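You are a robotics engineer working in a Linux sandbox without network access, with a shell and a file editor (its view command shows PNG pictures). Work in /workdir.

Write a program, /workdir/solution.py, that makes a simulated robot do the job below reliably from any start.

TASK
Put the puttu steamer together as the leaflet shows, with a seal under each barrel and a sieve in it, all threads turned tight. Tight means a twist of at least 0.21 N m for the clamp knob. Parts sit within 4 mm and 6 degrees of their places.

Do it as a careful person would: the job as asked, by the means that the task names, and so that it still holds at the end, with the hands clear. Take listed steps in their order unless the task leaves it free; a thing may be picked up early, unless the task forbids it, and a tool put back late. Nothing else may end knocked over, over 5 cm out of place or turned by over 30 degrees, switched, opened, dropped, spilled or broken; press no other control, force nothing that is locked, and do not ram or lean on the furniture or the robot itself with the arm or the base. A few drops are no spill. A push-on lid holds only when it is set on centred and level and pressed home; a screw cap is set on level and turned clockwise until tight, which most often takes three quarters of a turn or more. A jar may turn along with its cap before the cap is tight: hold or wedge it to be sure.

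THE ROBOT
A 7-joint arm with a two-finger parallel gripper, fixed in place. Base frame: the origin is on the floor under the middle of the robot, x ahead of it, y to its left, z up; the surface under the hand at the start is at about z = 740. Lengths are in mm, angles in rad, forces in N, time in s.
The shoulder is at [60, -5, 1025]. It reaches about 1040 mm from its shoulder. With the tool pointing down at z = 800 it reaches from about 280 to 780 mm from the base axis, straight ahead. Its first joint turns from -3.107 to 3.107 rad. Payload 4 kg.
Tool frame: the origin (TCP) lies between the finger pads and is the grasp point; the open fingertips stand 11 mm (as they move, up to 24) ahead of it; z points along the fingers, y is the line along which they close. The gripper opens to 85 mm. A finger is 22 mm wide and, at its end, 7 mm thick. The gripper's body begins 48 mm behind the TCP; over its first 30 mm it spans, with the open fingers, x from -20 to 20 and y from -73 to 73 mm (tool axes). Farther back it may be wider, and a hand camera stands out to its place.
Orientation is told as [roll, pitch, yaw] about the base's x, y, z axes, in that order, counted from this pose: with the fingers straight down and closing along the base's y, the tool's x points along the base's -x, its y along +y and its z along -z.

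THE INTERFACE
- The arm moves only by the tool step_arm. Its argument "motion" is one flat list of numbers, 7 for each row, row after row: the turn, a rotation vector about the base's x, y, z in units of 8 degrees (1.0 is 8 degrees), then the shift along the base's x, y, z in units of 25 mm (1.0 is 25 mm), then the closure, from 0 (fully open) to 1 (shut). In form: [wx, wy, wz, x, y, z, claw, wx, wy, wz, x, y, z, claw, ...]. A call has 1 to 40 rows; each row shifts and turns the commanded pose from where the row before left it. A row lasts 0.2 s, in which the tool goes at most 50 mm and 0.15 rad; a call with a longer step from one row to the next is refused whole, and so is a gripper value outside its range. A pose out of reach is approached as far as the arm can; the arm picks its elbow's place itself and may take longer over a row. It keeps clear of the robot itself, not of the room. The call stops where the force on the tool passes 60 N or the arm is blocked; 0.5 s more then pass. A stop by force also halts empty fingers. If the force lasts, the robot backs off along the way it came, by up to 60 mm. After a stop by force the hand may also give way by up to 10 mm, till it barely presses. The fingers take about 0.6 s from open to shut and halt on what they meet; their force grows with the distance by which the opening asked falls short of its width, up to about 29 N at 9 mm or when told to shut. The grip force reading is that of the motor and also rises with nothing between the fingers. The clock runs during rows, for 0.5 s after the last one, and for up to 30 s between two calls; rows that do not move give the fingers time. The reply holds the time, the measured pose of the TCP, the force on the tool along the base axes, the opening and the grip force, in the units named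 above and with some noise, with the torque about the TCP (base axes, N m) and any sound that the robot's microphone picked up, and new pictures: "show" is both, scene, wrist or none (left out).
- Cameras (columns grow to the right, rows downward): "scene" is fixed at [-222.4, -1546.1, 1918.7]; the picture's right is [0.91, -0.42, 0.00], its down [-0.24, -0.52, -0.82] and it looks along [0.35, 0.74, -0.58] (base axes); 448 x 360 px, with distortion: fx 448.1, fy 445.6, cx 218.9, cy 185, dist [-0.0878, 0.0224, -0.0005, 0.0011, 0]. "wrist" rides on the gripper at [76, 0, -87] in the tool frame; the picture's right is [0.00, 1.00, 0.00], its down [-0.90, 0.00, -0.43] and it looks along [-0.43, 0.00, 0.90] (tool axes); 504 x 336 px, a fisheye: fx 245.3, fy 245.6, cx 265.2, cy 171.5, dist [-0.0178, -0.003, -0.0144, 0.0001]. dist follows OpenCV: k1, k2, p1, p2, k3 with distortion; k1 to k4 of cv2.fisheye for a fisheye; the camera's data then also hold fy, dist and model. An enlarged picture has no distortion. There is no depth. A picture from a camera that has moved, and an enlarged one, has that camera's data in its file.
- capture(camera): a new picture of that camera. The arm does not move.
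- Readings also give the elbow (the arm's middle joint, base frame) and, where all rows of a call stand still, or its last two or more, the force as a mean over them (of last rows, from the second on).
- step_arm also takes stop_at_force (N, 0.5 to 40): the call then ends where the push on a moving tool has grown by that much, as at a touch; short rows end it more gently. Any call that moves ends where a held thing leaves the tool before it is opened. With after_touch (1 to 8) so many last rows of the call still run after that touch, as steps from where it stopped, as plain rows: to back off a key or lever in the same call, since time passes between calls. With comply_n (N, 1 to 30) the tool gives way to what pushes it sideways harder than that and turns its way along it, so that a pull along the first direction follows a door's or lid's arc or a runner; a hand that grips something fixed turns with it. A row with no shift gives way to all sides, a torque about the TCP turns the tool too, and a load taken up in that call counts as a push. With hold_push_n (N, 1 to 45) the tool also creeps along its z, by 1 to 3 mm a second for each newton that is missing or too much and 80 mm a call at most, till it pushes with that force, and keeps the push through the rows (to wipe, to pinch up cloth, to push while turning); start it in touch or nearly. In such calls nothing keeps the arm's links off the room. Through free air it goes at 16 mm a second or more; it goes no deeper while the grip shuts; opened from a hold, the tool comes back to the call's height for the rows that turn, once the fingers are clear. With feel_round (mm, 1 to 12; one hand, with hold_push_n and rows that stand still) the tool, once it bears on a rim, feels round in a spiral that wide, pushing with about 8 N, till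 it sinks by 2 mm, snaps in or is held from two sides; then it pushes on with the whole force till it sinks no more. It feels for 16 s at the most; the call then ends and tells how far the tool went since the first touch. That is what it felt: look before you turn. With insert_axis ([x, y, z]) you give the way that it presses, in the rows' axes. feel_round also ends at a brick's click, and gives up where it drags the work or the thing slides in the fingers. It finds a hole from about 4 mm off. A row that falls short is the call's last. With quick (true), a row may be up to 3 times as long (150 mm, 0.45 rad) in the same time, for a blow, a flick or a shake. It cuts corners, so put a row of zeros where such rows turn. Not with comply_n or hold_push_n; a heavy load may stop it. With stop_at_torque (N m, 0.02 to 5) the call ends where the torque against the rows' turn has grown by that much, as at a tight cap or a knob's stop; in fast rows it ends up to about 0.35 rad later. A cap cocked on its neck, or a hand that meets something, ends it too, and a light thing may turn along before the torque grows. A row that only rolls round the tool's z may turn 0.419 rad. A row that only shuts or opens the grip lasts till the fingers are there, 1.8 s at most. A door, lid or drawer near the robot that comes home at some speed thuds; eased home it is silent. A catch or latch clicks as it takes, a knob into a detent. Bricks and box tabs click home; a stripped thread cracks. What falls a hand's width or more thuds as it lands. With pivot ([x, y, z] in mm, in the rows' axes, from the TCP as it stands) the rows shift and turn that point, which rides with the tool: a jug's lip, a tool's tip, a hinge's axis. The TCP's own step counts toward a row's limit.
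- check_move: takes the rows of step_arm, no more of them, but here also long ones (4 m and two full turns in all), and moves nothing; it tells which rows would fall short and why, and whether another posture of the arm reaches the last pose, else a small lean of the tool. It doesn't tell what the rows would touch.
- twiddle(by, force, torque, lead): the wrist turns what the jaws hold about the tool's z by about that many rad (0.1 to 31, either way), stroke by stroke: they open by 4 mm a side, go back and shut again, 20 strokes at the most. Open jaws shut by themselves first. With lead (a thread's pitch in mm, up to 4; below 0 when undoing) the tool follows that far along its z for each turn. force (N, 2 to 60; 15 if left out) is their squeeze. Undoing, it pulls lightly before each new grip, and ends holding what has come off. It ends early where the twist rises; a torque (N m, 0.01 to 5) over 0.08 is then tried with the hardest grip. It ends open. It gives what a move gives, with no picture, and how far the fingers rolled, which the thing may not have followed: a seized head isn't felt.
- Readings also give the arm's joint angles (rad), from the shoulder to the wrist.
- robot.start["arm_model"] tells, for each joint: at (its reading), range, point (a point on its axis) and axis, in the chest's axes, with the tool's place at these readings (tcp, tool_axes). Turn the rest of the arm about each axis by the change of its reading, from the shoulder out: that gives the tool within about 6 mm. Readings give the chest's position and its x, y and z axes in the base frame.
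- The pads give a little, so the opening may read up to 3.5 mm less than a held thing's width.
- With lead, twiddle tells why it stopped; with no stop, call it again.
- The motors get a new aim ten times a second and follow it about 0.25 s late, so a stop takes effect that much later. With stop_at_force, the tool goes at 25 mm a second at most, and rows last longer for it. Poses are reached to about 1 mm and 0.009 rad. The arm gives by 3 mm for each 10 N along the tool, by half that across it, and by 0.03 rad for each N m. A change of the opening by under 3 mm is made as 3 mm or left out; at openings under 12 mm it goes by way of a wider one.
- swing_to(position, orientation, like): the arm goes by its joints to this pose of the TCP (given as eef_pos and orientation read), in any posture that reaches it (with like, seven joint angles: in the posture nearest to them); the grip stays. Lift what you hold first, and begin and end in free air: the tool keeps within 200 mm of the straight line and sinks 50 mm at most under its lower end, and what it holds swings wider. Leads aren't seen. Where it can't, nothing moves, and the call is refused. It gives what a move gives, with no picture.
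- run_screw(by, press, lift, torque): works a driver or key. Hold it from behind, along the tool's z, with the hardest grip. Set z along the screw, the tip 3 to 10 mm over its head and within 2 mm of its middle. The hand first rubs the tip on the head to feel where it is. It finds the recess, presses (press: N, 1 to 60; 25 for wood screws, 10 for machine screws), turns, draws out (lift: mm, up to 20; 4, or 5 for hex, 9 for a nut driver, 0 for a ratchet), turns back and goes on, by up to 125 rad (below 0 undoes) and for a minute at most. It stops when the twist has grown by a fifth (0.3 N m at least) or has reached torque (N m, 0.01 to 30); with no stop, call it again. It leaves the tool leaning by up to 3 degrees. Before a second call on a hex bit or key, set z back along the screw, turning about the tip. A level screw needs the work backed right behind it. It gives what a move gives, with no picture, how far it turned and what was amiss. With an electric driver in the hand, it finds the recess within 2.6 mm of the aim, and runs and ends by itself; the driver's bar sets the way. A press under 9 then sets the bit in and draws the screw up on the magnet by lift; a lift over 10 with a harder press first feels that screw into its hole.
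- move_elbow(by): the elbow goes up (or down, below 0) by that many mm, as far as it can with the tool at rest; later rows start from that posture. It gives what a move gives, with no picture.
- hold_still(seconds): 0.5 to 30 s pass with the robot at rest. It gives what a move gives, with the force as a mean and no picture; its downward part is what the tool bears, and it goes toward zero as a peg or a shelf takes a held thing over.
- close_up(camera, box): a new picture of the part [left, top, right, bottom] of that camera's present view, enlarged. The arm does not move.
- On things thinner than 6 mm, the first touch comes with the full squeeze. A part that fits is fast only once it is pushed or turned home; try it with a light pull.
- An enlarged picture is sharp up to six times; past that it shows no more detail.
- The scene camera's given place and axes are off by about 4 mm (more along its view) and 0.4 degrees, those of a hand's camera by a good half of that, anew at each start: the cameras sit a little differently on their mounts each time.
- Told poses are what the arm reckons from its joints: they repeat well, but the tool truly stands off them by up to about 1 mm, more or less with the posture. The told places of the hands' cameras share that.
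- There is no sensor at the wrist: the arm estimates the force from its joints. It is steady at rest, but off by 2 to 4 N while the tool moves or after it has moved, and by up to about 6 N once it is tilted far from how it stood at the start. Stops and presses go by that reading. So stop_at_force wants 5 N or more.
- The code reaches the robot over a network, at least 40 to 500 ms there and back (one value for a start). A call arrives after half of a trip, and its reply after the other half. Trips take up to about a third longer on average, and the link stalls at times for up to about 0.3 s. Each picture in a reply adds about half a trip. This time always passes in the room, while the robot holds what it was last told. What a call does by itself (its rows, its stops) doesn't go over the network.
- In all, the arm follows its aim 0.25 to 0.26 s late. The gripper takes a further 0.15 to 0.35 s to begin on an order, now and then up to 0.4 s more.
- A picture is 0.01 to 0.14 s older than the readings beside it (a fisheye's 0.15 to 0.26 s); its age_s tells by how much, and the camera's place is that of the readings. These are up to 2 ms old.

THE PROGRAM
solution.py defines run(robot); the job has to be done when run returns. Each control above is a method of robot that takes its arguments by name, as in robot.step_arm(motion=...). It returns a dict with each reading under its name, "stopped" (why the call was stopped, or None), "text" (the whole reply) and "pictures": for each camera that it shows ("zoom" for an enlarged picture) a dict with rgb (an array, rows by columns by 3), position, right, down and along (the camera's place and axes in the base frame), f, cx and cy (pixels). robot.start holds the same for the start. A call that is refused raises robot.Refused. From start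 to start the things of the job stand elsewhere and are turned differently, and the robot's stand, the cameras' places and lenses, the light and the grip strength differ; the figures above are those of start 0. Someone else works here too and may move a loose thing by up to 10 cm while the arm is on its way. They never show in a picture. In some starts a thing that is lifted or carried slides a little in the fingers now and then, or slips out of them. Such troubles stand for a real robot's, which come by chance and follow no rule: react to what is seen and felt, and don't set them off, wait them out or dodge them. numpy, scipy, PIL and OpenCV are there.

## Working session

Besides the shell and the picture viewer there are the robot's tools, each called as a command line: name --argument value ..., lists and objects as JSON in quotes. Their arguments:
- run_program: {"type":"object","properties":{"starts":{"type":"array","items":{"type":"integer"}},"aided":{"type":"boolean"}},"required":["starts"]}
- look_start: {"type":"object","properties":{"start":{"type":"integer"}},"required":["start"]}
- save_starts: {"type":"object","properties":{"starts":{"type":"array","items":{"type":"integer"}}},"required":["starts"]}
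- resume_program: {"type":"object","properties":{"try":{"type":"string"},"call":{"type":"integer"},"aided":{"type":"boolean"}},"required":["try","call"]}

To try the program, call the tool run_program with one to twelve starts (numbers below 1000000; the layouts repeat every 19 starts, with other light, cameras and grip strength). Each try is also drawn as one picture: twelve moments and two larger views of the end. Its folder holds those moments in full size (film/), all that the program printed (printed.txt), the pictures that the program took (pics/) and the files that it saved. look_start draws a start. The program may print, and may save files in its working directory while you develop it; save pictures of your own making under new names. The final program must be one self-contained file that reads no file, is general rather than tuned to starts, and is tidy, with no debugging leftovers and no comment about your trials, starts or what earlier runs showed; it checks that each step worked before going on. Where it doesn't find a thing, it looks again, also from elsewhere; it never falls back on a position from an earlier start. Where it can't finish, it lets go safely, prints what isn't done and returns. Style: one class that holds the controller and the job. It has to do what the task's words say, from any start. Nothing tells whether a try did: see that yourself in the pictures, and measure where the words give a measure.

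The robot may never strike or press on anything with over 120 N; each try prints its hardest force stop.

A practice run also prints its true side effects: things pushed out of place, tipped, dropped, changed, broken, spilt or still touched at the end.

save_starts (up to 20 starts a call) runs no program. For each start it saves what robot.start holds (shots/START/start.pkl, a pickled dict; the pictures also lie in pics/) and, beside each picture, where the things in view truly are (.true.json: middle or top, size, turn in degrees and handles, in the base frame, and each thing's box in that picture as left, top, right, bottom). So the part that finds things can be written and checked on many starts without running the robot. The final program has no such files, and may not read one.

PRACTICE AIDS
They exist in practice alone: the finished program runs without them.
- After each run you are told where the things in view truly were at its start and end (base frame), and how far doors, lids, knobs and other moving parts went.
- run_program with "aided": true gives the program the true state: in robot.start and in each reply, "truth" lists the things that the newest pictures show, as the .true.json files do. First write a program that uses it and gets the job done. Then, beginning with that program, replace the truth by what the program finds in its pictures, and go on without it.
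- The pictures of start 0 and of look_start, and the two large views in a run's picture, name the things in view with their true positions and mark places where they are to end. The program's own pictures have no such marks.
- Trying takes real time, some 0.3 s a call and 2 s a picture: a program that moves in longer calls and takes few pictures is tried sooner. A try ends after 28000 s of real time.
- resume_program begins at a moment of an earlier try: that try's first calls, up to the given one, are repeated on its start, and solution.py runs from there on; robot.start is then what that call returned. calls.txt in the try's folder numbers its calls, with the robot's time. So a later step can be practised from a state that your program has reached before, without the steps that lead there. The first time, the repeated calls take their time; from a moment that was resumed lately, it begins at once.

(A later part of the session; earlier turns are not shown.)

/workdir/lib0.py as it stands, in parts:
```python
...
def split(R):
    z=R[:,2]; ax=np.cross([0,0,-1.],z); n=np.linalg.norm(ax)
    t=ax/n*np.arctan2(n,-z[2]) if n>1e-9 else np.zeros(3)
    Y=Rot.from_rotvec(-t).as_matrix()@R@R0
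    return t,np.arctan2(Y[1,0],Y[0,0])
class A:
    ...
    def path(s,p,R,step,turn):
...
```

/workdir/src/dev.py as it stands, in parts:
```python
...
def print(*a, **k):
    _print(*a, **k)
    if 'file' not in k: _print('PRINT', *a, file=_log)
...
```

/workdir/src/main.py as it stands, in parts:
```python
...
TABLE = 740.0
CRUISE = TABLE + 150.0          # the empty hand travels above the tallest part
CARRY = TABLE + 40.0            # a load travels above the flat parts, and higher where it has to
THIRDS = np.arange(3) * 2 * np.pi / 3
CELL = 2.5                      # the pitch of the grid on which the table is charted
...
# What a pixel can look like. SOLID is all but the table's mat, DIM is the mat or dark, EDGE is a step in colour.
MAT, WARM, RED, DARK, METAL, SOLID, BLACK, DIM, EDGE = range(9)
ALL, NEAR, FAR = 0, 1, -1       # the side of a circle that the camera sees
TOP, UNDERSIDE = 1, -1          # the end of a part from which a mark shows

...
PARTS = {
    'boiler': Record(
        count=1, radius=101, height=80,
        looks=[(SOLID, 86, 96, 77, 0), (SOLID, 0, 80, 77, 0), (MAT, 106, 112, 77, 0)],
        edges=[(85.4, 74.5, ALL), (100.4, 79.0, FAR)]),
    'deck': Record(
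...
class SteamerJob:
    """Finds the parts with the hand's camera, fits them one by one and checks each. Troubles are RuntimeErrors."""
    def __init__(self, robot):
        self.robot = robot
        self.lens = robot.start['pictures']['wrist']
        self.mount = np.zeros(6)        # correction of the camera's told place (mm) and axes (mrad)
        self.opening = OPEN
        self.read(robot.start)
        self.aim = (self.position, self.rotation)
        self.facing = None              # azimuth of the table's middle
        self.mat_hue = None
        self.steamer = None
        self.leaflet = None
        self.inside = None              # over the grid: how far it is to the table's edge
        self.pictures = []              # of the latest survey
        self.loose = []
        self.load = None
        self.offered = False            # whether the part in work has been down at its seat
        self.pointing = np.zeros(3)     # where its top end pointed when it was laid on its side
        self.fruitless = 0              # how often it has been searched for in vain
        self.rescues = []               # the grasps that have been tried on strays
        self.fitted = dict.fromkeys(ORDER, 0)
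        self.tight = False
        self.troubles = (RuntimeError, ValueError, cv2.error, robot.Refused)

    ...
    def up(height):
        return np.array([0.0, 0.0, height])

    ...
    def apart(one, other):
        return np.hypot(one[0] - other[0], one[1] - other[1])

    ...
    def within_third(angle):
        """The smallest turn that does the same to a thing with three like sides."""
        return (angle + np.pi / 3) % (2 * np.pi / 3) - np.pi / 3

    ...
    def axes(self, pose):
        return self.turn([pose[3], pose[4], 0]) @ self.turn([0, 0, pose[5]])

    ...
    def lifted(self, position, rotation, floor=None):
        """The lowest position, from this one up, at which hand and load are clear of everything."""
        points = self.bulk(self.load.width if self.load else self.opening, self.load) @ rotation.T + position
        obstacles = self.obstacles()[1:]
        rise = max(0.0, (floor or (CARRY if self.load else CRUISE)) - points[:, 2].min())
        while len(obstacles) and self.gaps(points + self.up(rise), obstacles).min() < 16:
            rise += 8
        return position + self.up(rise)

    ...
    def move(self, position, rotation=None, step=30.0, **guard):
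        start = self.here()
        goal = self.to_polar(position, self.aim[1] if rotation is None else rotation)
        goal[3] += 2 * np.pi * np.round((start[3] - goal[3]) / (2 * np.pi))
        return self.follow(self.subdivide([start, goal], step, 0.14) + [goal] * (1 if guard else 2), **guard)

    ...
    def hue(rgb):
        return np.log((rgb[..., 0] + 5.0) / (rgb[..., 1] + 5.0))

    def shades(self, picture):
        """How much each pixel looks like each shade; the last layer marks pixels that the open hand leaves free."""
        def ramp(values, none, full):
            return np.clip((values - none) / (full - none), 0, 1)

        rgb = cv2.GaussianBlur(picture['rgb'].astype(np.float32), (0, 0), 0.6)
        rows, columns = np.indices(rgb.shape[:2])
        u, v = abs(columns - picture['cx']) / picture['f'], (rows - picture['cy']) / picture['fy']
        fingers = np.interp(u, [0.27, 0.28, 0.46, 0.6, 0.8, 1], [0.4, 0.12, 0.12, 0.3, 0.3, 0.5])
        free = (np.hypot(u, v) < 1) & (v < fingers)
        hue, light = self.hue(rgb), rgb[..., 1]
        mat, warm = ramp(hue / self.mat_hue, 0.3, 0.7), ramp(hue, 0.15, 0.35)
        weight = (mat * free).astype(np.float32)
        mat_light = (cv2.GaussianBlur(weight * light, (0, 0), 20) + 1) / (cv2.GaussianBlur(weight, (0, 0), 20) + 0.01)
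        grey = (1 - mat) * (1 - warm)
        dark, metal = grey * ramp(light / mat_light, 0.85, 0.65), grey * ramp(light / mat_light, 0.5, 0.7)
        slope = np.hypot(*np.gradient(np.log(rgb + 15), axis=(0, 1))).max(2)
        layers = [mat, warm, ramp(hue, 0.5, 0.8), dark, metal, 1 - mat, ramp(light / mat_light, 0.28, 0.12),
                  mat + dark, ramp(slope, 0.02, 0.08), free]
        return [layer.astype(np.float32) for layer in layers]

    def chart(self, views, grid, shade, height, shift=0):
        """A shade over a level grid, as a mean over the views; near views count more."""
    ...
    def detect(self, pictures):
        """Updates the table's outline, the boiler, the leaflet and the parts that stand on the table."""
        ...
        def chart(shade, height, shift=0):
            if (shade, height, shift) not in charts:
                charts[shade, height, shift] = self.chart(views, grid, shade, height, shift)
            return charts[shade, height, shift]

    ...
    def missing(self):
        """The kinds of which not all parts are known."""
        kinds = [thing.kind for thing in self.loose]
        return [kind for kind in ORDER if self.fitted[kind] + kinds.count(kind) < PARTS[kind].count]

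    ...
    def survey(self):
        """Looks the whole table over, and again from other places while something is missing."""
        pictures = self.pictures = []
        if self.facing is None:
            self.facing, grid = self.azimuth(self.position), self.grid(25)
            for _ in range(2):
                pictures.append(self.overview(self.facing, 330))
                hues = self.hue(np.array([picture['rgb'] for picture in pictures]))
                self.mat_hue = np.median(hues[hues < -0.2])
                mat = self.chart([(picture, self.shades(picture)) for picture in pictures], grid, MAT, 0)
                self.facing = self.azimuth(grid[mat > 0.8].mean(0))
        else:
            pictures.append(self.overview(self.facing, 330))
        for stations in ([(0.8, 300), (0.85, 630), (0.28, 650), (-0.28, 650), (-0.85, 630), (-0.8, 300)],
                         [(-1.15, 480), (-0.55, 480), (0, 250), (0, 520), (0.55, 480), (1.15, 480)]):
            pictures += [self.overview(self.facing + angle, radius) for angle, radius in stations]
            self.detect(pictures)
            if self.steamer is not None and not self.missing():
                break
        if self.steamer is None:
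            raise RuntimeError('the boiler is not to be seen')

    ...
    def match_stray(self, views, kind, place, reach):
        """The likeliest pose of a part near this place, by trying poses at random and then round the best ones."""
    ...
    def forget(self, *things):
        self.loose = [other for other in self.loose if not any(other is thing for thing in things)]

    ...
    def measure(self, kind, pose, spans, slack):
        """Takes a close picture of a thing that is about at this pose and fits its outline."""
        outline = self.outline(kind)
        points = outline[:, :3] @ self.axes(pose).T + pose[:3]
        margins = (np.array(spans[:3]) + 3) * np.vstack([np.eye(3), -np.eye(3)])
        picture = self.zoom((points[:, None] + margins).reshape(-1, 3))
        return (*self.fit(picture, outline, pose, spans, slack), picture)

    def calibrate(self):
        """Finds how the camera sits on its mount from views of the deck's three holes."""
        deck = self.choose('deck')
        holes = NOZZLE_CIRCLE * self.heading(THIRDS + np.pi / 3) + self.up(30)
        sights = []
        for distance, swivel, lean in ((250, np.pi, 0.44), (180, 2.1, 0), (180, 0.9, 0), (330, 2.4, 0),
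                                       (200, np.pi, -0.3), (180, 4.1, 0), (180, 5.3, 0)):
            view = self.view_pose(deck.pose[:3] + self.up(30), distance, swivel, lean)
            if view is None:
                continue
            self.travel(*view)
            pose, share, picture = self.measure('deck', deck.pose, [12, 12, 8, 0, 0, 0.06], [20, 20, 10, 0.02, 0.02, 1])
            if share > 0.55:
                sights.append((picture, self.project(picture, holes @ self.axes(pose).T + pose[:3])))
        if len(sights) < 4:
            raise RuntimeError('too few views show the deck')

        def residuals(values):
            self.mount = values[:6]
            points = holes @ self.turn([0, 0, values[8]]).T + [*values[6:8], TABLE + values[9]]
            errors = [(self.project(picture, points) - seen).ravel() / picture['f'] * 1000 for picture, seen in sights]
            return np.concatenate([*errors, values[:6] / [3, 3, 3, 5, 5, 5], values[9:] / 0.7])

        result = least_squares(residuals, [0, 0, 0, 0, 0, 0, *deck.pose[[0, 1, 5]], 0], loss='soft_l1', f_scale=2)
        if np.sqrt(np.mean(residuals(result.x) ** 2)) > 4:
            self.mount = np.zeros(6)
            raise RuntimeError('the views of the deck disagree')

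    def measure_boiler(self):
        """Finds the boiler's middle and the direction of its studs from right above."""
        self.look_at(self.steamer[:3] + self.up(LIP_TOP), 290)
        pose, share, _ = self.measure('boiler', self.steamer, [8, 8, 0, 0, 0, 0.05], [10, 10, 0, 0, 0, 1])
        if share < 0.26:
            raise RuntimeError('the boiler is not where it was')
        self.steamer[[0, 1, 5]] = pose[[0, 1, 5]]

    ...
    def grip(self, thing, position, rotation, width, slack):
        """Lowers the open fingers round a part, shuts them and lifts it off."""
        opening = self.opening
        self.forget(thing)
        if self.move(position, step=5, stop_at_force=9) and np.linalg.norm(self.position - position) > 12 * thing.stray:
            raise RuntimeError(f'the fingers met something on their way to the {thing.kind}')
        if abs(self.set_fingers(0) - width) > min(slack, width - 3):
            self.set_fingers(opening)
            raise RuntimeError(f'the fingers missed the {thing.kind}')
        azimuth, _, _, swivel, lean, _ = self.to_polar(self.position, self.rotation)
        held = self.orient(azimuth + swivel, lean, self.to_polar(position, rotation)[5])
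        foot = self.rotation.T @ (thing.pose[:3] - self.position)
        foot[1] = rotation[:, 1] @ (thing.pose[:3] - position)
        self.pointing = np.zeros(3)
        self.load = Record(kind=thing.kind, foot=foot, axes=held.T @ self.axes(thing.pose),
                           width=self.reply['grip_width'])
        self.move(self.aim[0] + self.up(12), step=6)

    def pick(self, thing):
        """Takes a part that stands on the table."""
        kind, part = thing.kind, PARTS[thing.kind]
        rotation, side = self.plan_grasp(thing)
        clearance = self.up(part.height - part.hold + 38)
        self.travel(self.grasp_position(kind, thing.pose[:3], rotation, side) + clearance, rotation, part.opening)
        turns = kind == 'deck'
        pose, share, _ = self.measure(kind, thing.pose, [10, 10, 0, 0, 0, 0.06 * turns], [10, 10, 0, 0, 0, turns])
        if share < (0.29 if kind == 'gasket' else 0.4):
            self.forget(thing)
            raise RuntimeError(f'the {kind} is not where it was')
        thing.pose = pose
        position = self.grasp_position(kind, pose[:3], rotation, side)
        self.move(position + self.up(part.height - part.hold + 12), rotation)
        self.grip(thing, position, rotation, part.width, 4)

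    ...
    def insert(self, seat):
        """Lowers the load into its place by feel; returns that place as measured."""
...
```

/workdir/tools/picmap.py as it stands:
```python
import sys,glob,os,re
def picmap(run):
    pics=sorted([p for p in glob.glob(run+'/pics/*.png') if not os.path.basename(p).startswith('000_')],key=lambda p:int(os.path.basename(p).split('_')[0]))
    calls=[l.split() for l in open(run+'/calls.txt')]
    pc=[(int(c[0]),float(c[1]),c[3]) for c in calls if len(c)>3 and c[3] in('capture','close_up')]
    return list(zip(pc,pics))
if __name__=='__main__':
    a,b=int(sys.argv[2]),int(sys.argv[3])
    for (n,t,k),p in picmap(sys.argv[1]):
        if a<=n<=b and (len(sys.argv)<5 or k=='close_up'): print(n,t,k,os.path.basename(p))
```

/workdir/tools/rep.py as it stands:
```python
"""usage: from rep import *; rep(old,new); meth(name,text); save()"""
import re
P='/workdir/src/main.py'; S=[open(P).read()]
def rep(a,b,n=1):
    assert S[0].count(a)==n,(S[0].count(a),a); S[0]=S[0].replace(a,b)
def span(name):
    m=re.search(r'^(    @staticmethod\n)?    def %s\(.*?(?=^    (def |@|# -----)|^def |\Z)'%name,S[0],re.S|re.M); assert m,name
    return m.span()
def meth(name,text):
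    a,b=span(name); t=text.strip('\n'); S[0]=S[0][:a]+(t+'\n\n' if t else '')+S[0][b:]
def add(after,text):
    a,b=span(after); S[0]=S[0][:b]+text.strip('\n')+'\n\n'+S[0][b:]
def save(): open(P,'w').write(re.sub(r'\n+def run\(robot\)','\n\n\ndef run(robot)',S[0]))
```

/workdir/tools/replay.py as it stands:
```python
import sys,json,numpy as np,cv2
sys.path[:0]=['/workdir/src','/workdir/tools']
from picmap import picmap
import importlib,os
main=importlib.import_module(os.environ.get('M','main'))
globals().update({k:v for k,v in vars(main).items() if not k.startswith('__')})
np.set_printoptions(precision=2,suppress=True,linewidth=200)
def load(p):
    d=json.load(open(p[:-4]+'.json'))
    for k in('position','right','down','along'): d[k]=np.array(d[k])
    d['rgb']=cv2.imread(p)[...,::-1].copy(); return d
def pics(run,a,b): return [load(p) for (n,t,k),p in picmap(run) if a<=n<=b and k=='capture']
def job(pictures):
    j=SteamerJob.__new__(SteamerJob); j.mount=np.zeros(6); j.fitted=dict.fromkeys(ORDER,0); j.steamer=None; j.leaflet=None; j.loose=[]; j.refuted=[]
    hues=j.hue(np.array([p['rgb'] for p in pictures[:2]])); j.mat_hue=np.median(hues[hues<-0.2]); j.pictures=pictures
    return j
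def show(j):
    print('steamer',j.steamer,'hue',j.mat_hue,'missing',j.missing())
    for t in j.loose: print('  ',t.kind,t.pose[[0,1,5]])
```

View /tmp/m.png

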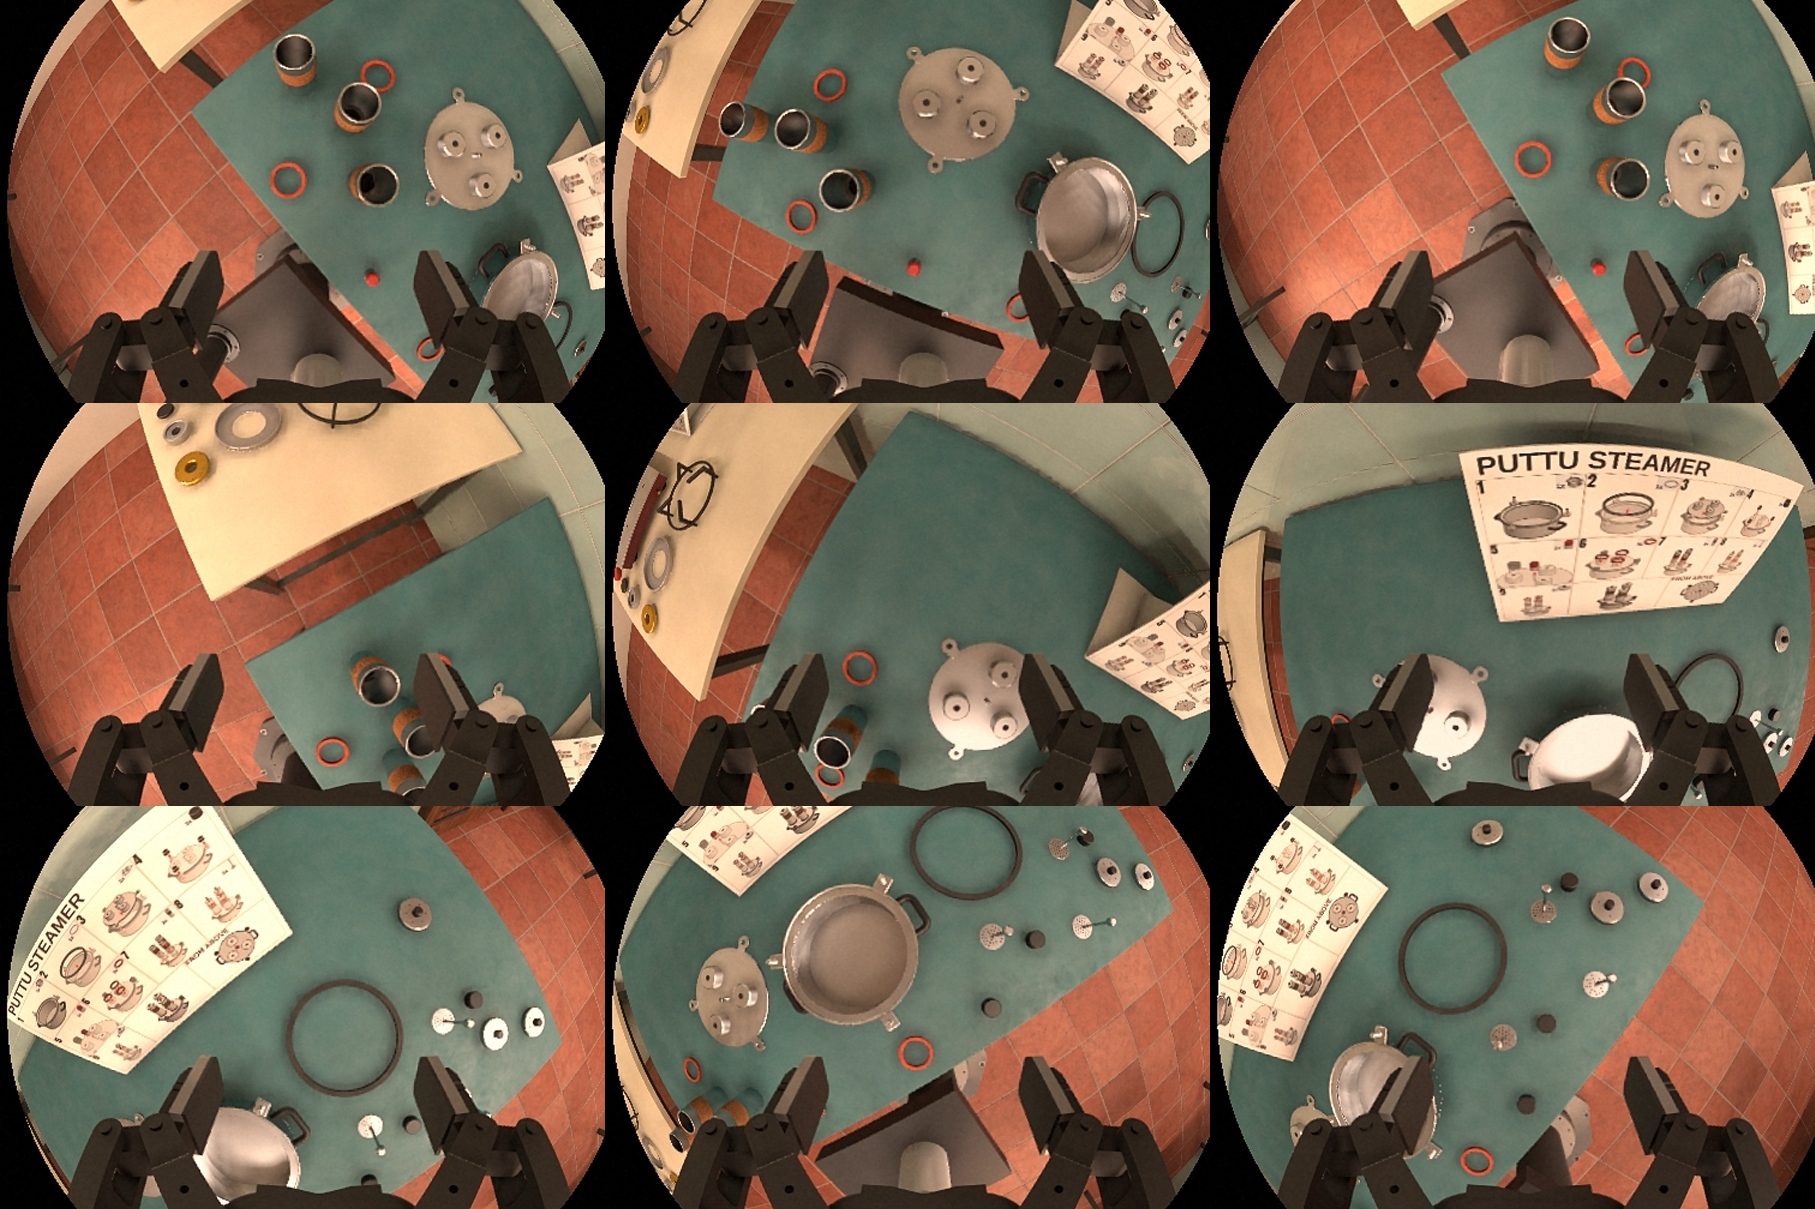

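```bash
cd /workdir; cp src/main.py src/main_v11.py; grep -n "mat_hue\|CARRY\|self.load = Record" src/main.py src/exp*.py; python3 - <<'E'
import sys
sys.path.insert(0,'/workdir/tools')
from rep import *
rep("""MAT, WARM, RED, DARK, METAL, SOLID, BLACK, DIM, EDGE = range(9)
""","""MAT, WARM, RED, DARK, METAL, SOLID, BLACK, DIM, EDGE = range(9)
MAT_HUE = -0.39                 # the mat's log of red over green in neutral light
""")
rep("""        self.mat_hue = None
""","""        self.red_gain = 1.0             # takes the colour cast out of the pictures
""")
rep("""    def shades(self, picture):
""","""    def balance(self, pictures):
        \"\"\"Sets the white balance by the mat, which is the greenest thing in view.\"\"\"
        hues = self.hue(np.array([cv2.blur(picture['rgb'], (5, 5)) for picture in pictures]))
        self.red_gain = np.exp(MAT_HUE - np.median(hues[hues < np.percentile(hues, 5) + 0.15]))

    def shades(self, picture):
""")
rep("""        rgb = cv2.GaussianBlur(picture['rgb'].astype(np.float32), (0, 0), 0.6)
        rows, columns""","""        rgb = np.minimum(picture['rgb'] * [self.red_gain, 1, 1], 255 * min(self.red_gain, 1))
        rgb = cv2.GaussianBlur(rgb.astype(np.float32), (0, 0), 0.6)
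        rows, columns""")
rep("ramp(hue / self.mat_hue, 0.3, 0.7)","ramp(hue / MAT_HUE, 0.3, 0.7)")
rep("""                hues = self.hue(np.array([picture['rgb'] for picture in pictures]))
                self.mat_hue = np.median(hues[hues < -0.2])
""","""                self.balance(pictures)
""")
rep("""CARRY = TABLE + 40.0            # a load travels above the flat parts, and higher where it has to
""","""CARRY = TABLE + 40.0            # where all parts are known, a load travels above the flat ones and rises for the rest
""")
rep("(floor or (CARRY if self.load else CRUISE))","(floor or (self.load.floor if self.load else CRUISE))")
rep("""        opening = self.opening
        self.forget(thing)
""","""        opening, floor = self.opening, CRUISE if self.missing() else CARRY
        self.forget(thing)
""")
rep("""                           width=self.reply['grip_width'])
        self.move(self.aim[0] + self.up(12), step=6)""","""                           width=self.reply['grip_width'], floor=floor)
        self.move(self.aim[0] + self.up(12), step=6)""")
save()
E
sed -i 's/^    hues=j.hue.*$/    j.pictures=pictures; j.red_gain=1\n    if hasattr(j,"balance"): j.balance(pictures[:2])\n    else: hues=j.hue(np.array([p["rgb"] for p in pictures[:2]])); j.mat_hue=np.median(hues[hues<-0.2])/; s/,.hue.,j.mat_hue,/,j.red_gain,/' tools/replay.py
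python3 - <<'E'
import sys; sys.path.insert(0,'/workdir/tools')
from replay import *
R='runs/048_start111'
P=pics(R,1,30); j=job(P); print(len(P))
j.detect(P[:8]); show(j)
j.fitted['gasket']=1
P=pics(R,135,164); j.detect(P); show(j)
E
for r in runs/048_start112 runs/042_start107; do head -24 $r/calls.txt | tr '\n' ';'; echo; ls $r/pics | grep png | sort -n | head -14 | tr '\n' ' '; echo; done
```

```text
src/main.py:15:CARRY = TABLE + 40.0            # a load travels above the flat parts, and higher where it has to
src/main.py:121:        self.mat_hue = None
src/main.py:292:        rise = max(0.0, (floor or (CARRY if self.load else CRUISE)) - points[:, 2].min())
src/main.py:502:        mat, warm = ramp(hue / self.mat_hue, 0.3, 0.7), ramp(hue, 0.15, 0.35)
src/main.py:644:                self.mat_hue = np.median(hues[hues < -0.2])
src/main.py:1000:        self.load = Record(kind=thing.kind, foot=foot, axes=held.T @ self.axes(thing.pose),
src/exp2.py:18:    global CARRY
src/exp2.py:19:    CARRY = TABLE + 75
14
steamer [ 451.25 -116.25  740.      0.      0.      3.17] 0.8081001405300675 missing []
   deck [541.25 148.75   5.31]
   gasket [ 511.25 -373.75    0.  ]
   seal [256.25 318.75   0.  ]
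   seal [ 258.75 -108.75    0.  ]
   seal [486.25 361.25   0.  ]
   lid [ 613.75 -596.25    0.  ]
   lid [ 308.75 -698.75    0.  ]
   lid [ 353.75 -601.25    0.  ]
   sieve [ 358.75 -321.25    0.  ]
   sieve [ 433.75 -531.25    0.  ]
   sieve [ 288.75 -483.75    0.  ]
   weight [261.25 106.25   0.  ]
   knob [ 258.75 -256.25    0.  ]
   knob [ 316.25 -381.25    0.  ]
   knob [ 431.25 -601.25    0.  ]
   barrel [348.75 238.75   0.  ]
   barrel [396.25 331.25   0.  ]
   barrel [376.25 433.75   0.  ]
steamer [ 451.25 -116.25  740.      0.      0.      3.17] 0.8081001405300675 missing []
   deck [ 483.75 -421.25    2.31]
   seal [256.25 318.75   0.  ]
   seal [486.25 361.25   0.  ]
   seal [ 261.25 -108.75    0.  ]
   lid [ 613.75 -596.25    0.  ]
   lid [ 308.75 -698.75    0.  ]
   lid [ 353.75 -601.25    0.  ]
   sieve [ 358.75 -321.25    0.  ]
   sieve [ 288.75 -483.75    0.  ]
   sieve [ 431.25 -533.75    0.  ]
   weight [261.25 106.25   0.  ]
   knob [ 258.75 -258.75    0.  ]
   knob [ 316.25 -383.75    0.  ]
   knob [ 431.25 -598.75    0.  ]
   barrel [396.25 331.25   0.  ]
   barrel [348.75 238.75   0.  ]
   barrel [376.25 433.75   0.  ]
1 1.0 s step_arm;2 1.9 s swing_to;3 7.8 s step_arm;4 7.9 s capture;5 9.1 s step_arm;6 10.1 s swing_to;7 11.3 s step_arm;8 11.5 s capture;9 12.8 s step_arm;10 13.6 s swing_to;11 16.3 s step_arm;12 16.4 s capture;13 17.5 s step_arm;14 19.9 s step_arm;15 20.1 s capture;16 21.2 s step_arm;17 22.8 s swing_to;18 23.8 s step_arm;19 25.4 s swing_to;20 26.4 s step_arm;21 28.2 s swing_to;22 29.3 s step_arm;23 31.0 s swing_to;24 32.1 s step_arm;
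000_scene.png 000_wrist.png 005_wrist.png 009_wrist.png 014_wrist.png 019_wrist.png 034_wrist.png 036_wrist.png 039_wrist.png 046_wrist.png 049_zoom.png 051_zoom.png 054_zoom.png 057_zoom.png 
1 1.5 s step_arm;2 3.0 s swing_to;3 4.2 s step_arm;4 6.1 s swing_to;5 7.2 s step_arm;6 9.3 s swing_to;7 10.4 s step_arm;8 11.7 s swing_to;9 12.8 s step_arm;10 13.7 s swing_to;11 19.4 s step_arm;12 19.6 s capture;13 21.8 s step_arm;14 22.0 s capture;15 24.3 s step_arm;16 24.5 s capture;17 26.9 s step_arm;18 27.1 s capture;19 30.1 s step_arm;20 30.3 s capture;21 33.3 s step_arm;22 33.5 s capture;23 36.3 s step_arm;24 36.5 s capture;
000_scene.png 000_wrist.png 015_wrist.png 017_wrist.png 019_wrist.png 022_wrist.png 025_wrist.png 027_wrist.png 030_wrist.png 032_wrist.png 035_zoom.png 038_zoom.png 041_zoom.png 044_zoom.png 
```

```bash
cd /workdir; cat > tools/t_bal.py <<'E'
import sys,glob; sys.path.insert(0,'/workdir/tools')
from replay import *
cv2.setNumThreads(1)
rng=np.random.default_rng(0)
def first(R):
    ps=sorted([p for p in glob.glob(R+'/pics/*_wrist.png') if not os.path.basename(p).startswith('000_')],key=lambda p:int(os.path.basename(p).split('_')[0]))
    return [load(p) for p in ps[:8]]
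def mod(P,r=1,g=1,blur=0,noise=0):
    out=[]
    for p in P:
        x=p['rgb'].astype(np.float32)*np.array([r,1,1/r],np.float32)*g
        if blur: x=cv2.GaussianBlur(x,(0,0),blur)
        x=x+rng.normal(size=x.shape)*noise
        out.append(dict(p,rgb=x.clip(0,255).astype(np.uint8)))
    return out
def det(P):
    j=job(P); j.detect(P); return j
def diff(a,b):
    bad=[]
    for t in a.loose:
        m=[u for u in b.loose if u.kind==t.kind and a.apart(u.pose,t.pose)<8]
        if not m: bad.append(t.kind)
        elif t.kind=='deck' and abs(a.within_third(m[0].pose[5]-t.pose[5]))>0.05: bad.append('deckyaw')
    if b.steamer is None or a.apart(a.steamer,b.steamer)>6 or abs((a.steamer[5]-b.steamer[5]+np.pi)%(2*np.pi)-np.pi)>0.04: bad.append('boiler')
    if b.leaflet is None or a.apart(a.leaflet,b.leaflet)>25: bad.append('leaflet')
    return bad
if __name__=='__main__':
    runs=sorted(sum([glob.glob(f'runs/{n}_*') for n in sys.argv[2].split(',')],[]))[int(sys.argv[1])::2]
    for R in runs:
        P=first(R); a=det(P); s=f'{R[5:]} gain {a.red_gain:.2f} missing {a.missing()} n {len(a.loose)}'
        for name,kw in dict(warm=dict(r=1.25),cool=dict(r=.8),dim=dict(g=.55,noise=2.5),bright=dict(g=1.5),blur=dict(blur=.9,noise=3)).items():
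            b=det(mod(P,**kw)); d=diff(a,b)
            if d: s+=f' | {name} {d}'
        print(s,flush=True)
E
(timeout 560 python3 tools/t_bal.py 0 042,048,046 > /tmp/b0.txt 2>&1 &) ; timeout 560 python3 tools/t_bal.py 1 042,048,046 > /tmp/b1.txt 2>&1; sleep 10; cat /tmp/b0.txt /tmp/b1.txt
```

```text
042_start100 gain 1.01 missing [] n 18
042_start102 gain 0.91 missing [] n 18
042_start104 gain 0.99 missing [] n 18 | cool ['boiler']
042_start106 gain 0.95 missing [] n 18
042_start108 gain 0.98 missing [] n 18
046_start33 gain 0.97 missing [] n 18
046_start35 gain 0.97 missing ['barrel'] n 17
046_start37 gain 0.92 missing ['barrel'] n 17 | dim ['boiler']
048_start110 gain 0.99 missing [] n 18
048_start112 gain 1.01 missing [] n 18
048_start114 gain 1.09 missing [] n 18
048_start116 gain 0.96 missing [] n 18
048_start118 gain 0.95 missing [] n 18
042_start101 gain 0.95 missing [] n 18
042_start103 gain 0.92 missing [] n 18 | dim ['boiler'] | blur ['boiler']
042_start105 gain 0.95 missing [] n 18 | warm ['barrel'] | bright ['barrel']
042_start107 gain 1.09 missing [] n 18
042_start109 gain 1.01 missing ['barrel'] n 17
046_start34 gain 0.98 missing [] n 18 | warm ['barrel'] | bright ['barrel']
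046_start36 gain 0.99 missing [] n 18
046_start38 gain 0.97 missing [] n 18
048_start111 gain 0.81 missing [] n 18
048_start113 gain 0.94 missing [] n 18
048_start115 gain 1.02 missing [] n 18
048_start117 gain 0.98 missing [] n 18
048_start119 gain 0.93 missing [] n 18
```

```bash
cd /workdir; cat > /tmp/a.py <<'E'
import sys; sys.path.insert(0,'/workdir/tools'); sys.argv=['x']
from t_bal import *
for R,kw in (('042_start104',dict(r=.8)),('046_start37',dict(g=.55,noise=2.5)),('042_start103',dict(g=.55,noise=2.5)),('042_start103',dict(blur=.9,noise=3))):
    P=first('runs/'+R); print(R,det(P).steamer,det(mod(P,**kw)).steamer)
for R in ('046_start35','046_start37','042_start109','042_start105','046_start34'):
    R='runs/'+R
    ps=sorted([p for p in glob.glob(R+'/pics/*.png') if not os.path.basename(p).startswith('000_')],key=lambda p:int(os.path.basename(p).split('_')[0]))
    n=next(i for i,p in enumerate(ps) if 'zoom' in p); P=[load(p) for p in ps[:n]]
    a=det(P[:8]); b=det(P[:14]) if n>=14 else a
    print(R,n,[t.pose[:2] for t in a.loose if t.kind=='barrel'],[t.pose[:2] for t in b.loose if t.kind=='barrel'])
E
python3 /tmp/a.py; M=main_v11 python3 /tmp/a.py
```

```text
042_start104 [ 451.25 -118.75  740.      0.      0.      3.18] [ 451.25 -118.75  740.      0.      0.      3.14]
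046_start37 [ 453.75 -168.75  740.      0.      0.      3.12] [ 453.75 -168.75  740.      0.      0.      3.14]
042_start103 [451.25 -21.25 740.     0.     0.     3.15] [451.25 -18.75 740.     0.     0.     3.13]
042_start103 [451.25 -21.25 740.     0.     0.     3.15] [451.25 -18.75 740.     0.     0.     3.12]
runs/046_start35 14 [array([376.25, 433.75]), array([393.75, 328.75])] [array([376.25, 433.75]), array([348.75, 236.25]), array([393.75, 331.25])]
runs/046_start37 8 [array([376.25, 358.75]), array([473.75, 376.25])] [array([376.25, 358.75]), array([473.75, 376.25])]
runs/042_start109 14 [array([323.75, 436.25]), array([628.75, 368.75])] [array([323.75, 436.25]), array([631.25, 368.75]), array([373.75, 281.25])]
runs/042_start105 8 [array([668.75, 353.75]), array([636.25, -21.25]), array([398.75, 363.75])] [array([668.75, 353.75]), array([636.25, -21.25]), array([398.75, 363.75])]
runs/046_start34 8 [array([746.25,  18.75]), array([ 876.25, -198.75]), array([691.25, -93.75])] [array([746.25,  18.75]), array([ 876.25, -198.75]), array([691.25, -93.75])]
042_start104 [ 451.25 -118.75  740.      0.      0.      3.18] [ 451.25 -118.75  740.      0.      0.      3.14]
046_start37 [ 453.75 -168.75  740.      0.      0.      3.16] [ 453.75 -168.75  740.      0.      0.      3.14]
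042_start103 [451.25 -21.25 740.     0.     0.     3.15] [451.25 -18.75 740.     0.     0.     3.09]
042_start103 [451.25 -21.25 740.     0.     0.     3.15] [451.25 -18.75 740.     0.     0.     3.11]
runs/046_start35 14 [array([376.25, 433.75]), array([393.75, 328.75])] [array([348.75, 236.25]), array([376.25, 433.75]), array([393.75, 328.75])]
runs/046_start37 8 [array([378.75, 358.75]), array([473.75, 376.25]), array([696.25, 231.25])] [array([378.75, 358.75]), array([473.75, 376.25]), array([696.25, 231.25])]
runs/042_start109 14 [array([323.75, 436.25]), array([628.75, 368.75])] [array([323.75, 436.25]), array([631.25, 368.75]), array([373.75, 281.25])]
runs/042_start105 8 [array([668.75, 353.75]), array([633.75, -21.25]), array([398.75, 363.75])] [array([668.75, 353.75]), array([633.75, -21.25]), array([398.75, 363.75])]
runs/046_start34 8 [array([746.25,  18.75]), array([ 873.75, -198.75]), array([691.25, -93.75])] [array([746.25,  18.75]), array([ 873.75, -198.75]), array([691.25, -93.75])]
```

```bash
cd /workdir; cat > tools/t_score.py <<'E'
import sys; sys.path.insert(0,'/workdir/tools')
from t_bal import *
import pickle
def looks(j,P,kind):
    grid=j.grid(); views=[(p,j.shades(p)) for p in P]; out=[]
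    for shade,inner,outer,height,shift in PARTS[kind].looks:
        steps=np.arange(-int(outer/CELL),int(outer/CELL)+1)*CELL; d=np.hypot(*np.meshgrid(steps,steps)); ring=((inner<=d)&(d<=outer)).astype(np.float32)
        out.append(cv2.filter2D(j.chart(views,grid,shade,height,shift),-1,ring/ring.sum()).clip(0))
    return grid,np.array(out)
runs=sorted(sum([glob.glob(f'runs/{n}_*') for n in sys.argv[2].split(',')],[]))[int(sys.argv[1])::2]
for R in runs:
    P=first(R); j=det(P); s=R[5:]
    grid,L=looks(j,P,'barrel'); sc=L.prod(0)*(j.inside>25)
    away=lambda p:np.hypot(grid[...,0]-p[0],grid[...,1]-p[1])
    for t in j.loose+[Record(kind='boiler',pose=j.steamer)]:
        if t.kind!='barrel': sc[away(t.pose)<PARTS[t.kind].radius+22]=0
    for i in range(4):
        c=np.unravel_index(sc.argmax(),sc.shape); s+=f' {sc[c]:.2f}'+(f' {L[:,c[0],c[1]]}' if i>=2 else ''); sc[away(grid[c])<49]=0
    print(s,flush=True)
E
(python3 tools/t_score.py 0 042,048,046,038 > /tmp/b0.txt 2>&1 &) ; python3 tools/t_score.py 1 042,048,046,038 > /tmp/b1.txt 2>&1; sleep 8; cat /tmp/b0.txt /tmp/b1.txt
```

```text
038_start19 0.79 0.59 0.42 [0.5  0.87 0.99] 0.08 [0.21 0.52 0.75]
038_start21 0.59 0.47 0.42 [0.89 0.85 0.56] 0.09 [0.21 0.56 0.79]
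038_start23 0.63 0.48 0.35 [0.78 0.88 0.5 ] 0.12 [0.42 0.62 0.48]
038_start25 0.80 0.69 0.57 [0.87 0.88 0.74] 0.08 [0.21 0.53 0.75]
038_start27 0.78 0.76 0.50 [0.81 0.82 0.75] 0.08 [0.2  0.56 0.71]
038_start29 0.79 0.59 0.49 [0.84 0.83 0.71] 0.08 [0.16 0.6  0.79]
042_start100 0.74 0.54 0.44 [0.91 0.85 0.57] 0.13 [0.84 0.19 0.8 ]
042_start102 0.81 0.65 0.54 [0.9  0.87 0.69] 0.07 [0.35 0.54 0.39]
042_start104 0.57 0.53 0.36 [0.91 0.72 0.55] 0.11 [0.68 0.31 0.53]
042_start106 0.80 0.73 0.57 [0.9  0.85 0.75] 0.08 [0.2  0.59 0.7 ]
042_start108 0.85 0.76 0.67 [0.8  0.85 0.99] 0.10 [0.38 0.33 0.77]
046_start33 0.76 0.72 0.71 [0.85 0.87 0.95] 0.08 [0.56 0.3  0.5 ]
046_start35 0.64 0.44 0.11 [0.2  0.66 0.81] 0.05 [0.21 0.61 0.36]
046_start37 0.39 0.39 0.21 [0.77 0.79 0.35] 0.07 [0.26 0.56 0.47]
048_start110 0.83 0.80 0.74 [0.93 0.85 0.94] 0.11 [0.41 0.66 0.42]
048_start112 0.78 0.69 0.59 [0.76 0.77 0.99] 0.16 [0.78 0.31 0.65]
048_start114 0.84 0.53 0.44 [0.52 0.89 0.96] 0.08 [0.16 0.66 0.78]
048_start116 0.70 0.63 0.52 [0.88 0.86 0.69] 0.13 [0.84 0.24 0.64]
048_start118 0.87 0.74 0.58 [0.86 0.89 0.75] 0.10 [0.26 0.52 0.71]
038_start20 0.70 0.49 0.37 [0.88 0.85 0.49] 0.10 [0.39 0.63 0.4 ]
038_start22 0.79 0.72 0.47 [0.76 0.8  0.78] 0.10 [0.43 0.7  0.32]
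038_start24 0.69 0.69 0.52 [0.75 0.84 0.83] 0.08 [0.18 0.6  0.72]
038_start26 0.65 0.57 0.43 [0.93 0.77 0.6 ] 0.06 [0.46 0.99 0.13]
038_start28 0.72 0.66 0.61 [0.9  0.89 0.77] 0.10 [0.6  0.33 0.49]
038_start30 0.60 0.46 0.29 [0.75 0.66 0.59] 0.09 [0.18 0.62 0.78]
042_start101 0.79 0.69 0.50 [0.92 0.81 0.68] 0.15 [0.86 0.29 0.59]
042_start103 0.63 0.62 0.62 [0.8  0.9  0.86] 0.16 [0.81 0.35 0.58]
042_start105 0.54 0.53 0.46 [0.7  0.73 0.89] 0.07 [0.16 0.56 0.79]
042_start107 0.75 0.74 0.58 [0.93 0.87 0.72] 0.11 [0.43 0.35 0.71]
042_start109 0.71 0.71 0.21 [0.38 0.57 0.99] 0.08 [0.22 0.7  0.5 ]
046_start34 0.65 0.61 0.27 [0.79 0.87 0.4 ] 0.11 [0.48 0.69 0.33]
046_start36 0.86 0.53 0.50 [0.86 0.79 0.74] 0.09 [0.31 0.53 0.57]
046_start38 0.63 0.52 0.33 [0.43 0.84 0.91] 0.08 [0.17 0.58 0.8 ]
048_start111 0.57 0.54 0.52 [0.85 0.82 0.75] 0.06 [0.13 0.55 0.77]
048_start113 0.54 0.42 0.42 [0.9  0.69 0.67] 0.12 [0.7  0.25 0.7 ]
048_start115 0.77 0.62 0.36 [0.95 0.82 0.46] 0.04 [0.15 0.55 0.53]
048_start117 0.63 0.61 0.56 [0.83 0.77 0.88] 0.04 [0.12 0.68 0.5 ]
048_start119 0.72 0.58 0.47 [0.96 0.87 0.57] 0.12 [0.4  0.6  0.48]
```

```bash
cd /workdir; python3 - <<'E'
import sys
sys.path.insert(0,'/workdir/tools')
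from rep import *
rep("self.measure('deck', deck.pose, [12, 12, 8, 0, 0, 0.06], [20, 20, 10, 0.02, 0.02, 1])","self.measure('deck', deck.pose, [12, 12, 8, 0, 0, 0.1], [20, 20, 10, 0.02, 0.02, 1])")
rep("[8, 8, 0, 0, 0, 0.05], [10, 10, 0, 0, 0, 1])","[8, 8, 0, 0, 0, 0.065], [10, 10, 0, 0, 0, 1])")
rep("[10, 10, 0, 0, 0, 0.06 * turns]","[10, 10, 0, 0, 0, 0.1 * turns]")
save()
E
ls runs/04[3-7]*/stray_*.pkl | wc -l; ls runs/03[6-9]*/stray_*.pkl | wc -l; cat > tools/t_bal2.py <<'E'
import sys,glob,pickle,numpy as np,cv2
sys.path[:0]=['/workdir/src']
cv2.setNumThreads(1)
import main as new, main_v11 as old
np.set_printoptions(precision=2,suppress=True,linewidth=200)
N={'nozzle seal':'seal','boiler gasket':'gasket','barrel sieve':'sieve','clamp knob':'knob','puttu barrel':'barrel','nozzle deck':'deck','vent weight':'weight','barrel lid':'lid'}
fs=sorted(glob.glob('runs/04[3-7]*/stray_*.pkl')+glob.glob('runs/039*/stray_*.pkl'))[int(sys.argv[1])::2]
for f in fs:
    d=pickle.load(open(f,'rb')); kind=f[:-4].split('_')[-1]; s=f'{f[5:]:40s} hue {d["state"]["mat_hue"]:.2f} need {new.PARTS[kind].match}'
    for M in (old,new):
        j=M.SteamerJob.__new__(M.SteamerJob); j.__dict__.update(d['state']); j.__dict__.setdefault('pointing',np.zeros(3))
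        j.red_gain=np.exp(new.MAT_HUE-j.mat_hue+0.01)
        views=[(v[2],j.shades(v[2])) for v in d['views']]
        pose,sc=j.match_stray(views,kind,d['target'],d['reach']); mid=pose[:3]+j.axes(pose)[:,2]*M.PARTS[kind].height/2
        tr=sorted([(np.linalg.norm(t['centre']-mid),t['tilt']) for t in d['views'][0][3] if N.get(t['name'])==kind]) or [(999,0)]
        s+=f' | {sc:.2f} err {tr[0][0]:.0f} tilt {np.degrees(np.hypot(*pose[3:5])):.0f}/{tr[0][1]:.0f}'
    print(s,flush=True)
E
(timeout 550 python3 tools/t_bal2.py 0 > /tmp/b0.txt 2>&1 &) ; timeout 550 python3 tools/t_bal2.py 1 > /tmp/b1.txt 2>&1; sleep 15; cat /tmp/b0.txt /tmp/b1.txt | sort | cut -c1-140
```

```text
82
313
    d=pickle.load(open(f,'rb')); kind=f[:-4].split('_')[-1]; s=f'{f[5:]:40s} hue {d["state"]["mat_hue"]:.2f} need {new.PARTS[kind].match}'
    d=pickle.load(open(f,'rb')); kind=f[:-4].split('_')[-1]; s=f'{f[5:]:40s} hue {d["state"]["mat_hue"]:.2f} need {new.PARTS[kind].match}'
  File "/workdir/tools/t_bal2.py", line 9, in <module>
  File "/workdir/tools/t_bal2.py", line 9, in <module>
039_start19/stray_764_lid.pkl            hue -0.34 need 0.8 | 2.02 err 2 tilt 0/0 | 2.01 err 2 tilt 0/0
039_start20/stray_68_gasket.pkl          hue -0.36 need 0.2 | 0.68 err 3 tilt 0/0 | 0.68 err 2 tilt 0/0
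039_start20/stray_743_sieve.pkl          hue -0.36 need 1.0 | 2.14 err 2 tilt 99/99 | 2.13 err 2 tilt 99/99
039_start20/stray_827_sieve.pkl          hue -0.36 need 1.0 | 1.55 err 2 tilt 0/0 | 1.54 err 2 tilt 0/0
039_start21/stray_807_lid.pkl            hue -0.35 need 0.8 | 1.90 err 2 tilt 0/0 | 1.89 err 2 tilt 0/0
039_start22/stray_640_barrel.pkl         hue -0.32 need 0.5 | 0.91 err 1 tilt 90/90 | 0.85 err 1 tilt 90/90
039_start22/stray_729_barrel.pkl         hue -0.32 need 0.5 | 0.87 err 2 tilt 0/0 | 0.83 err 1 tilt 0/0
039_start22/stray_849_lid.pkl            hue -0.32 need 0.8 | 1.90 err 2 tilt 0/0 | 1.91 err 2 tilt 0/0
039_start25/stray_68_gasket.pkl          hue -0.38 need 0.2 | 0.68 err 1 tilt 0/0 | 0.67 err 1 tilt 0/0
039_start31/stray_595_seal.pkl           hue -0.34 need 0.62 | 0.74 err 1 tilt 0/0 | 0.74 err 1 tilt 0/0
039_start31/stray_742_barrel.pkl         hue -0.34 need 0.5 | 0.77 err 2 tilt 0/0 | 0.75 err 2 tilt 0/0
039_start32/stray_581_seal.pkl           hue -0.35 need 0.62 | 0.74 err 1 tilt 0/0 | 0.74 err 1 tilt 0/0
039_start32/stray_707_barrel.pkl         hue -0.35 need 0.5 | 1.01 err 2 tilt 0/0 | 0.98 err 2 tilt 0/0
039_start32/stray_750_barrel.pkl         hue -0.35 need 0.5 | 1.00 err 2 tilt 0/0 | 0.96 err 1 tilt 0/0
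AttributeError: Can't get attribute 'Refused' on <module '__main__' from '/workdir/tools/t_bal2.py'>
AttributeError: Can't get attribute 'Refused' on <module '__main__' from '/workdir/tools/t_bal2.py'>
Traceback (most recent call last):
Traceback (most recent call last):
```

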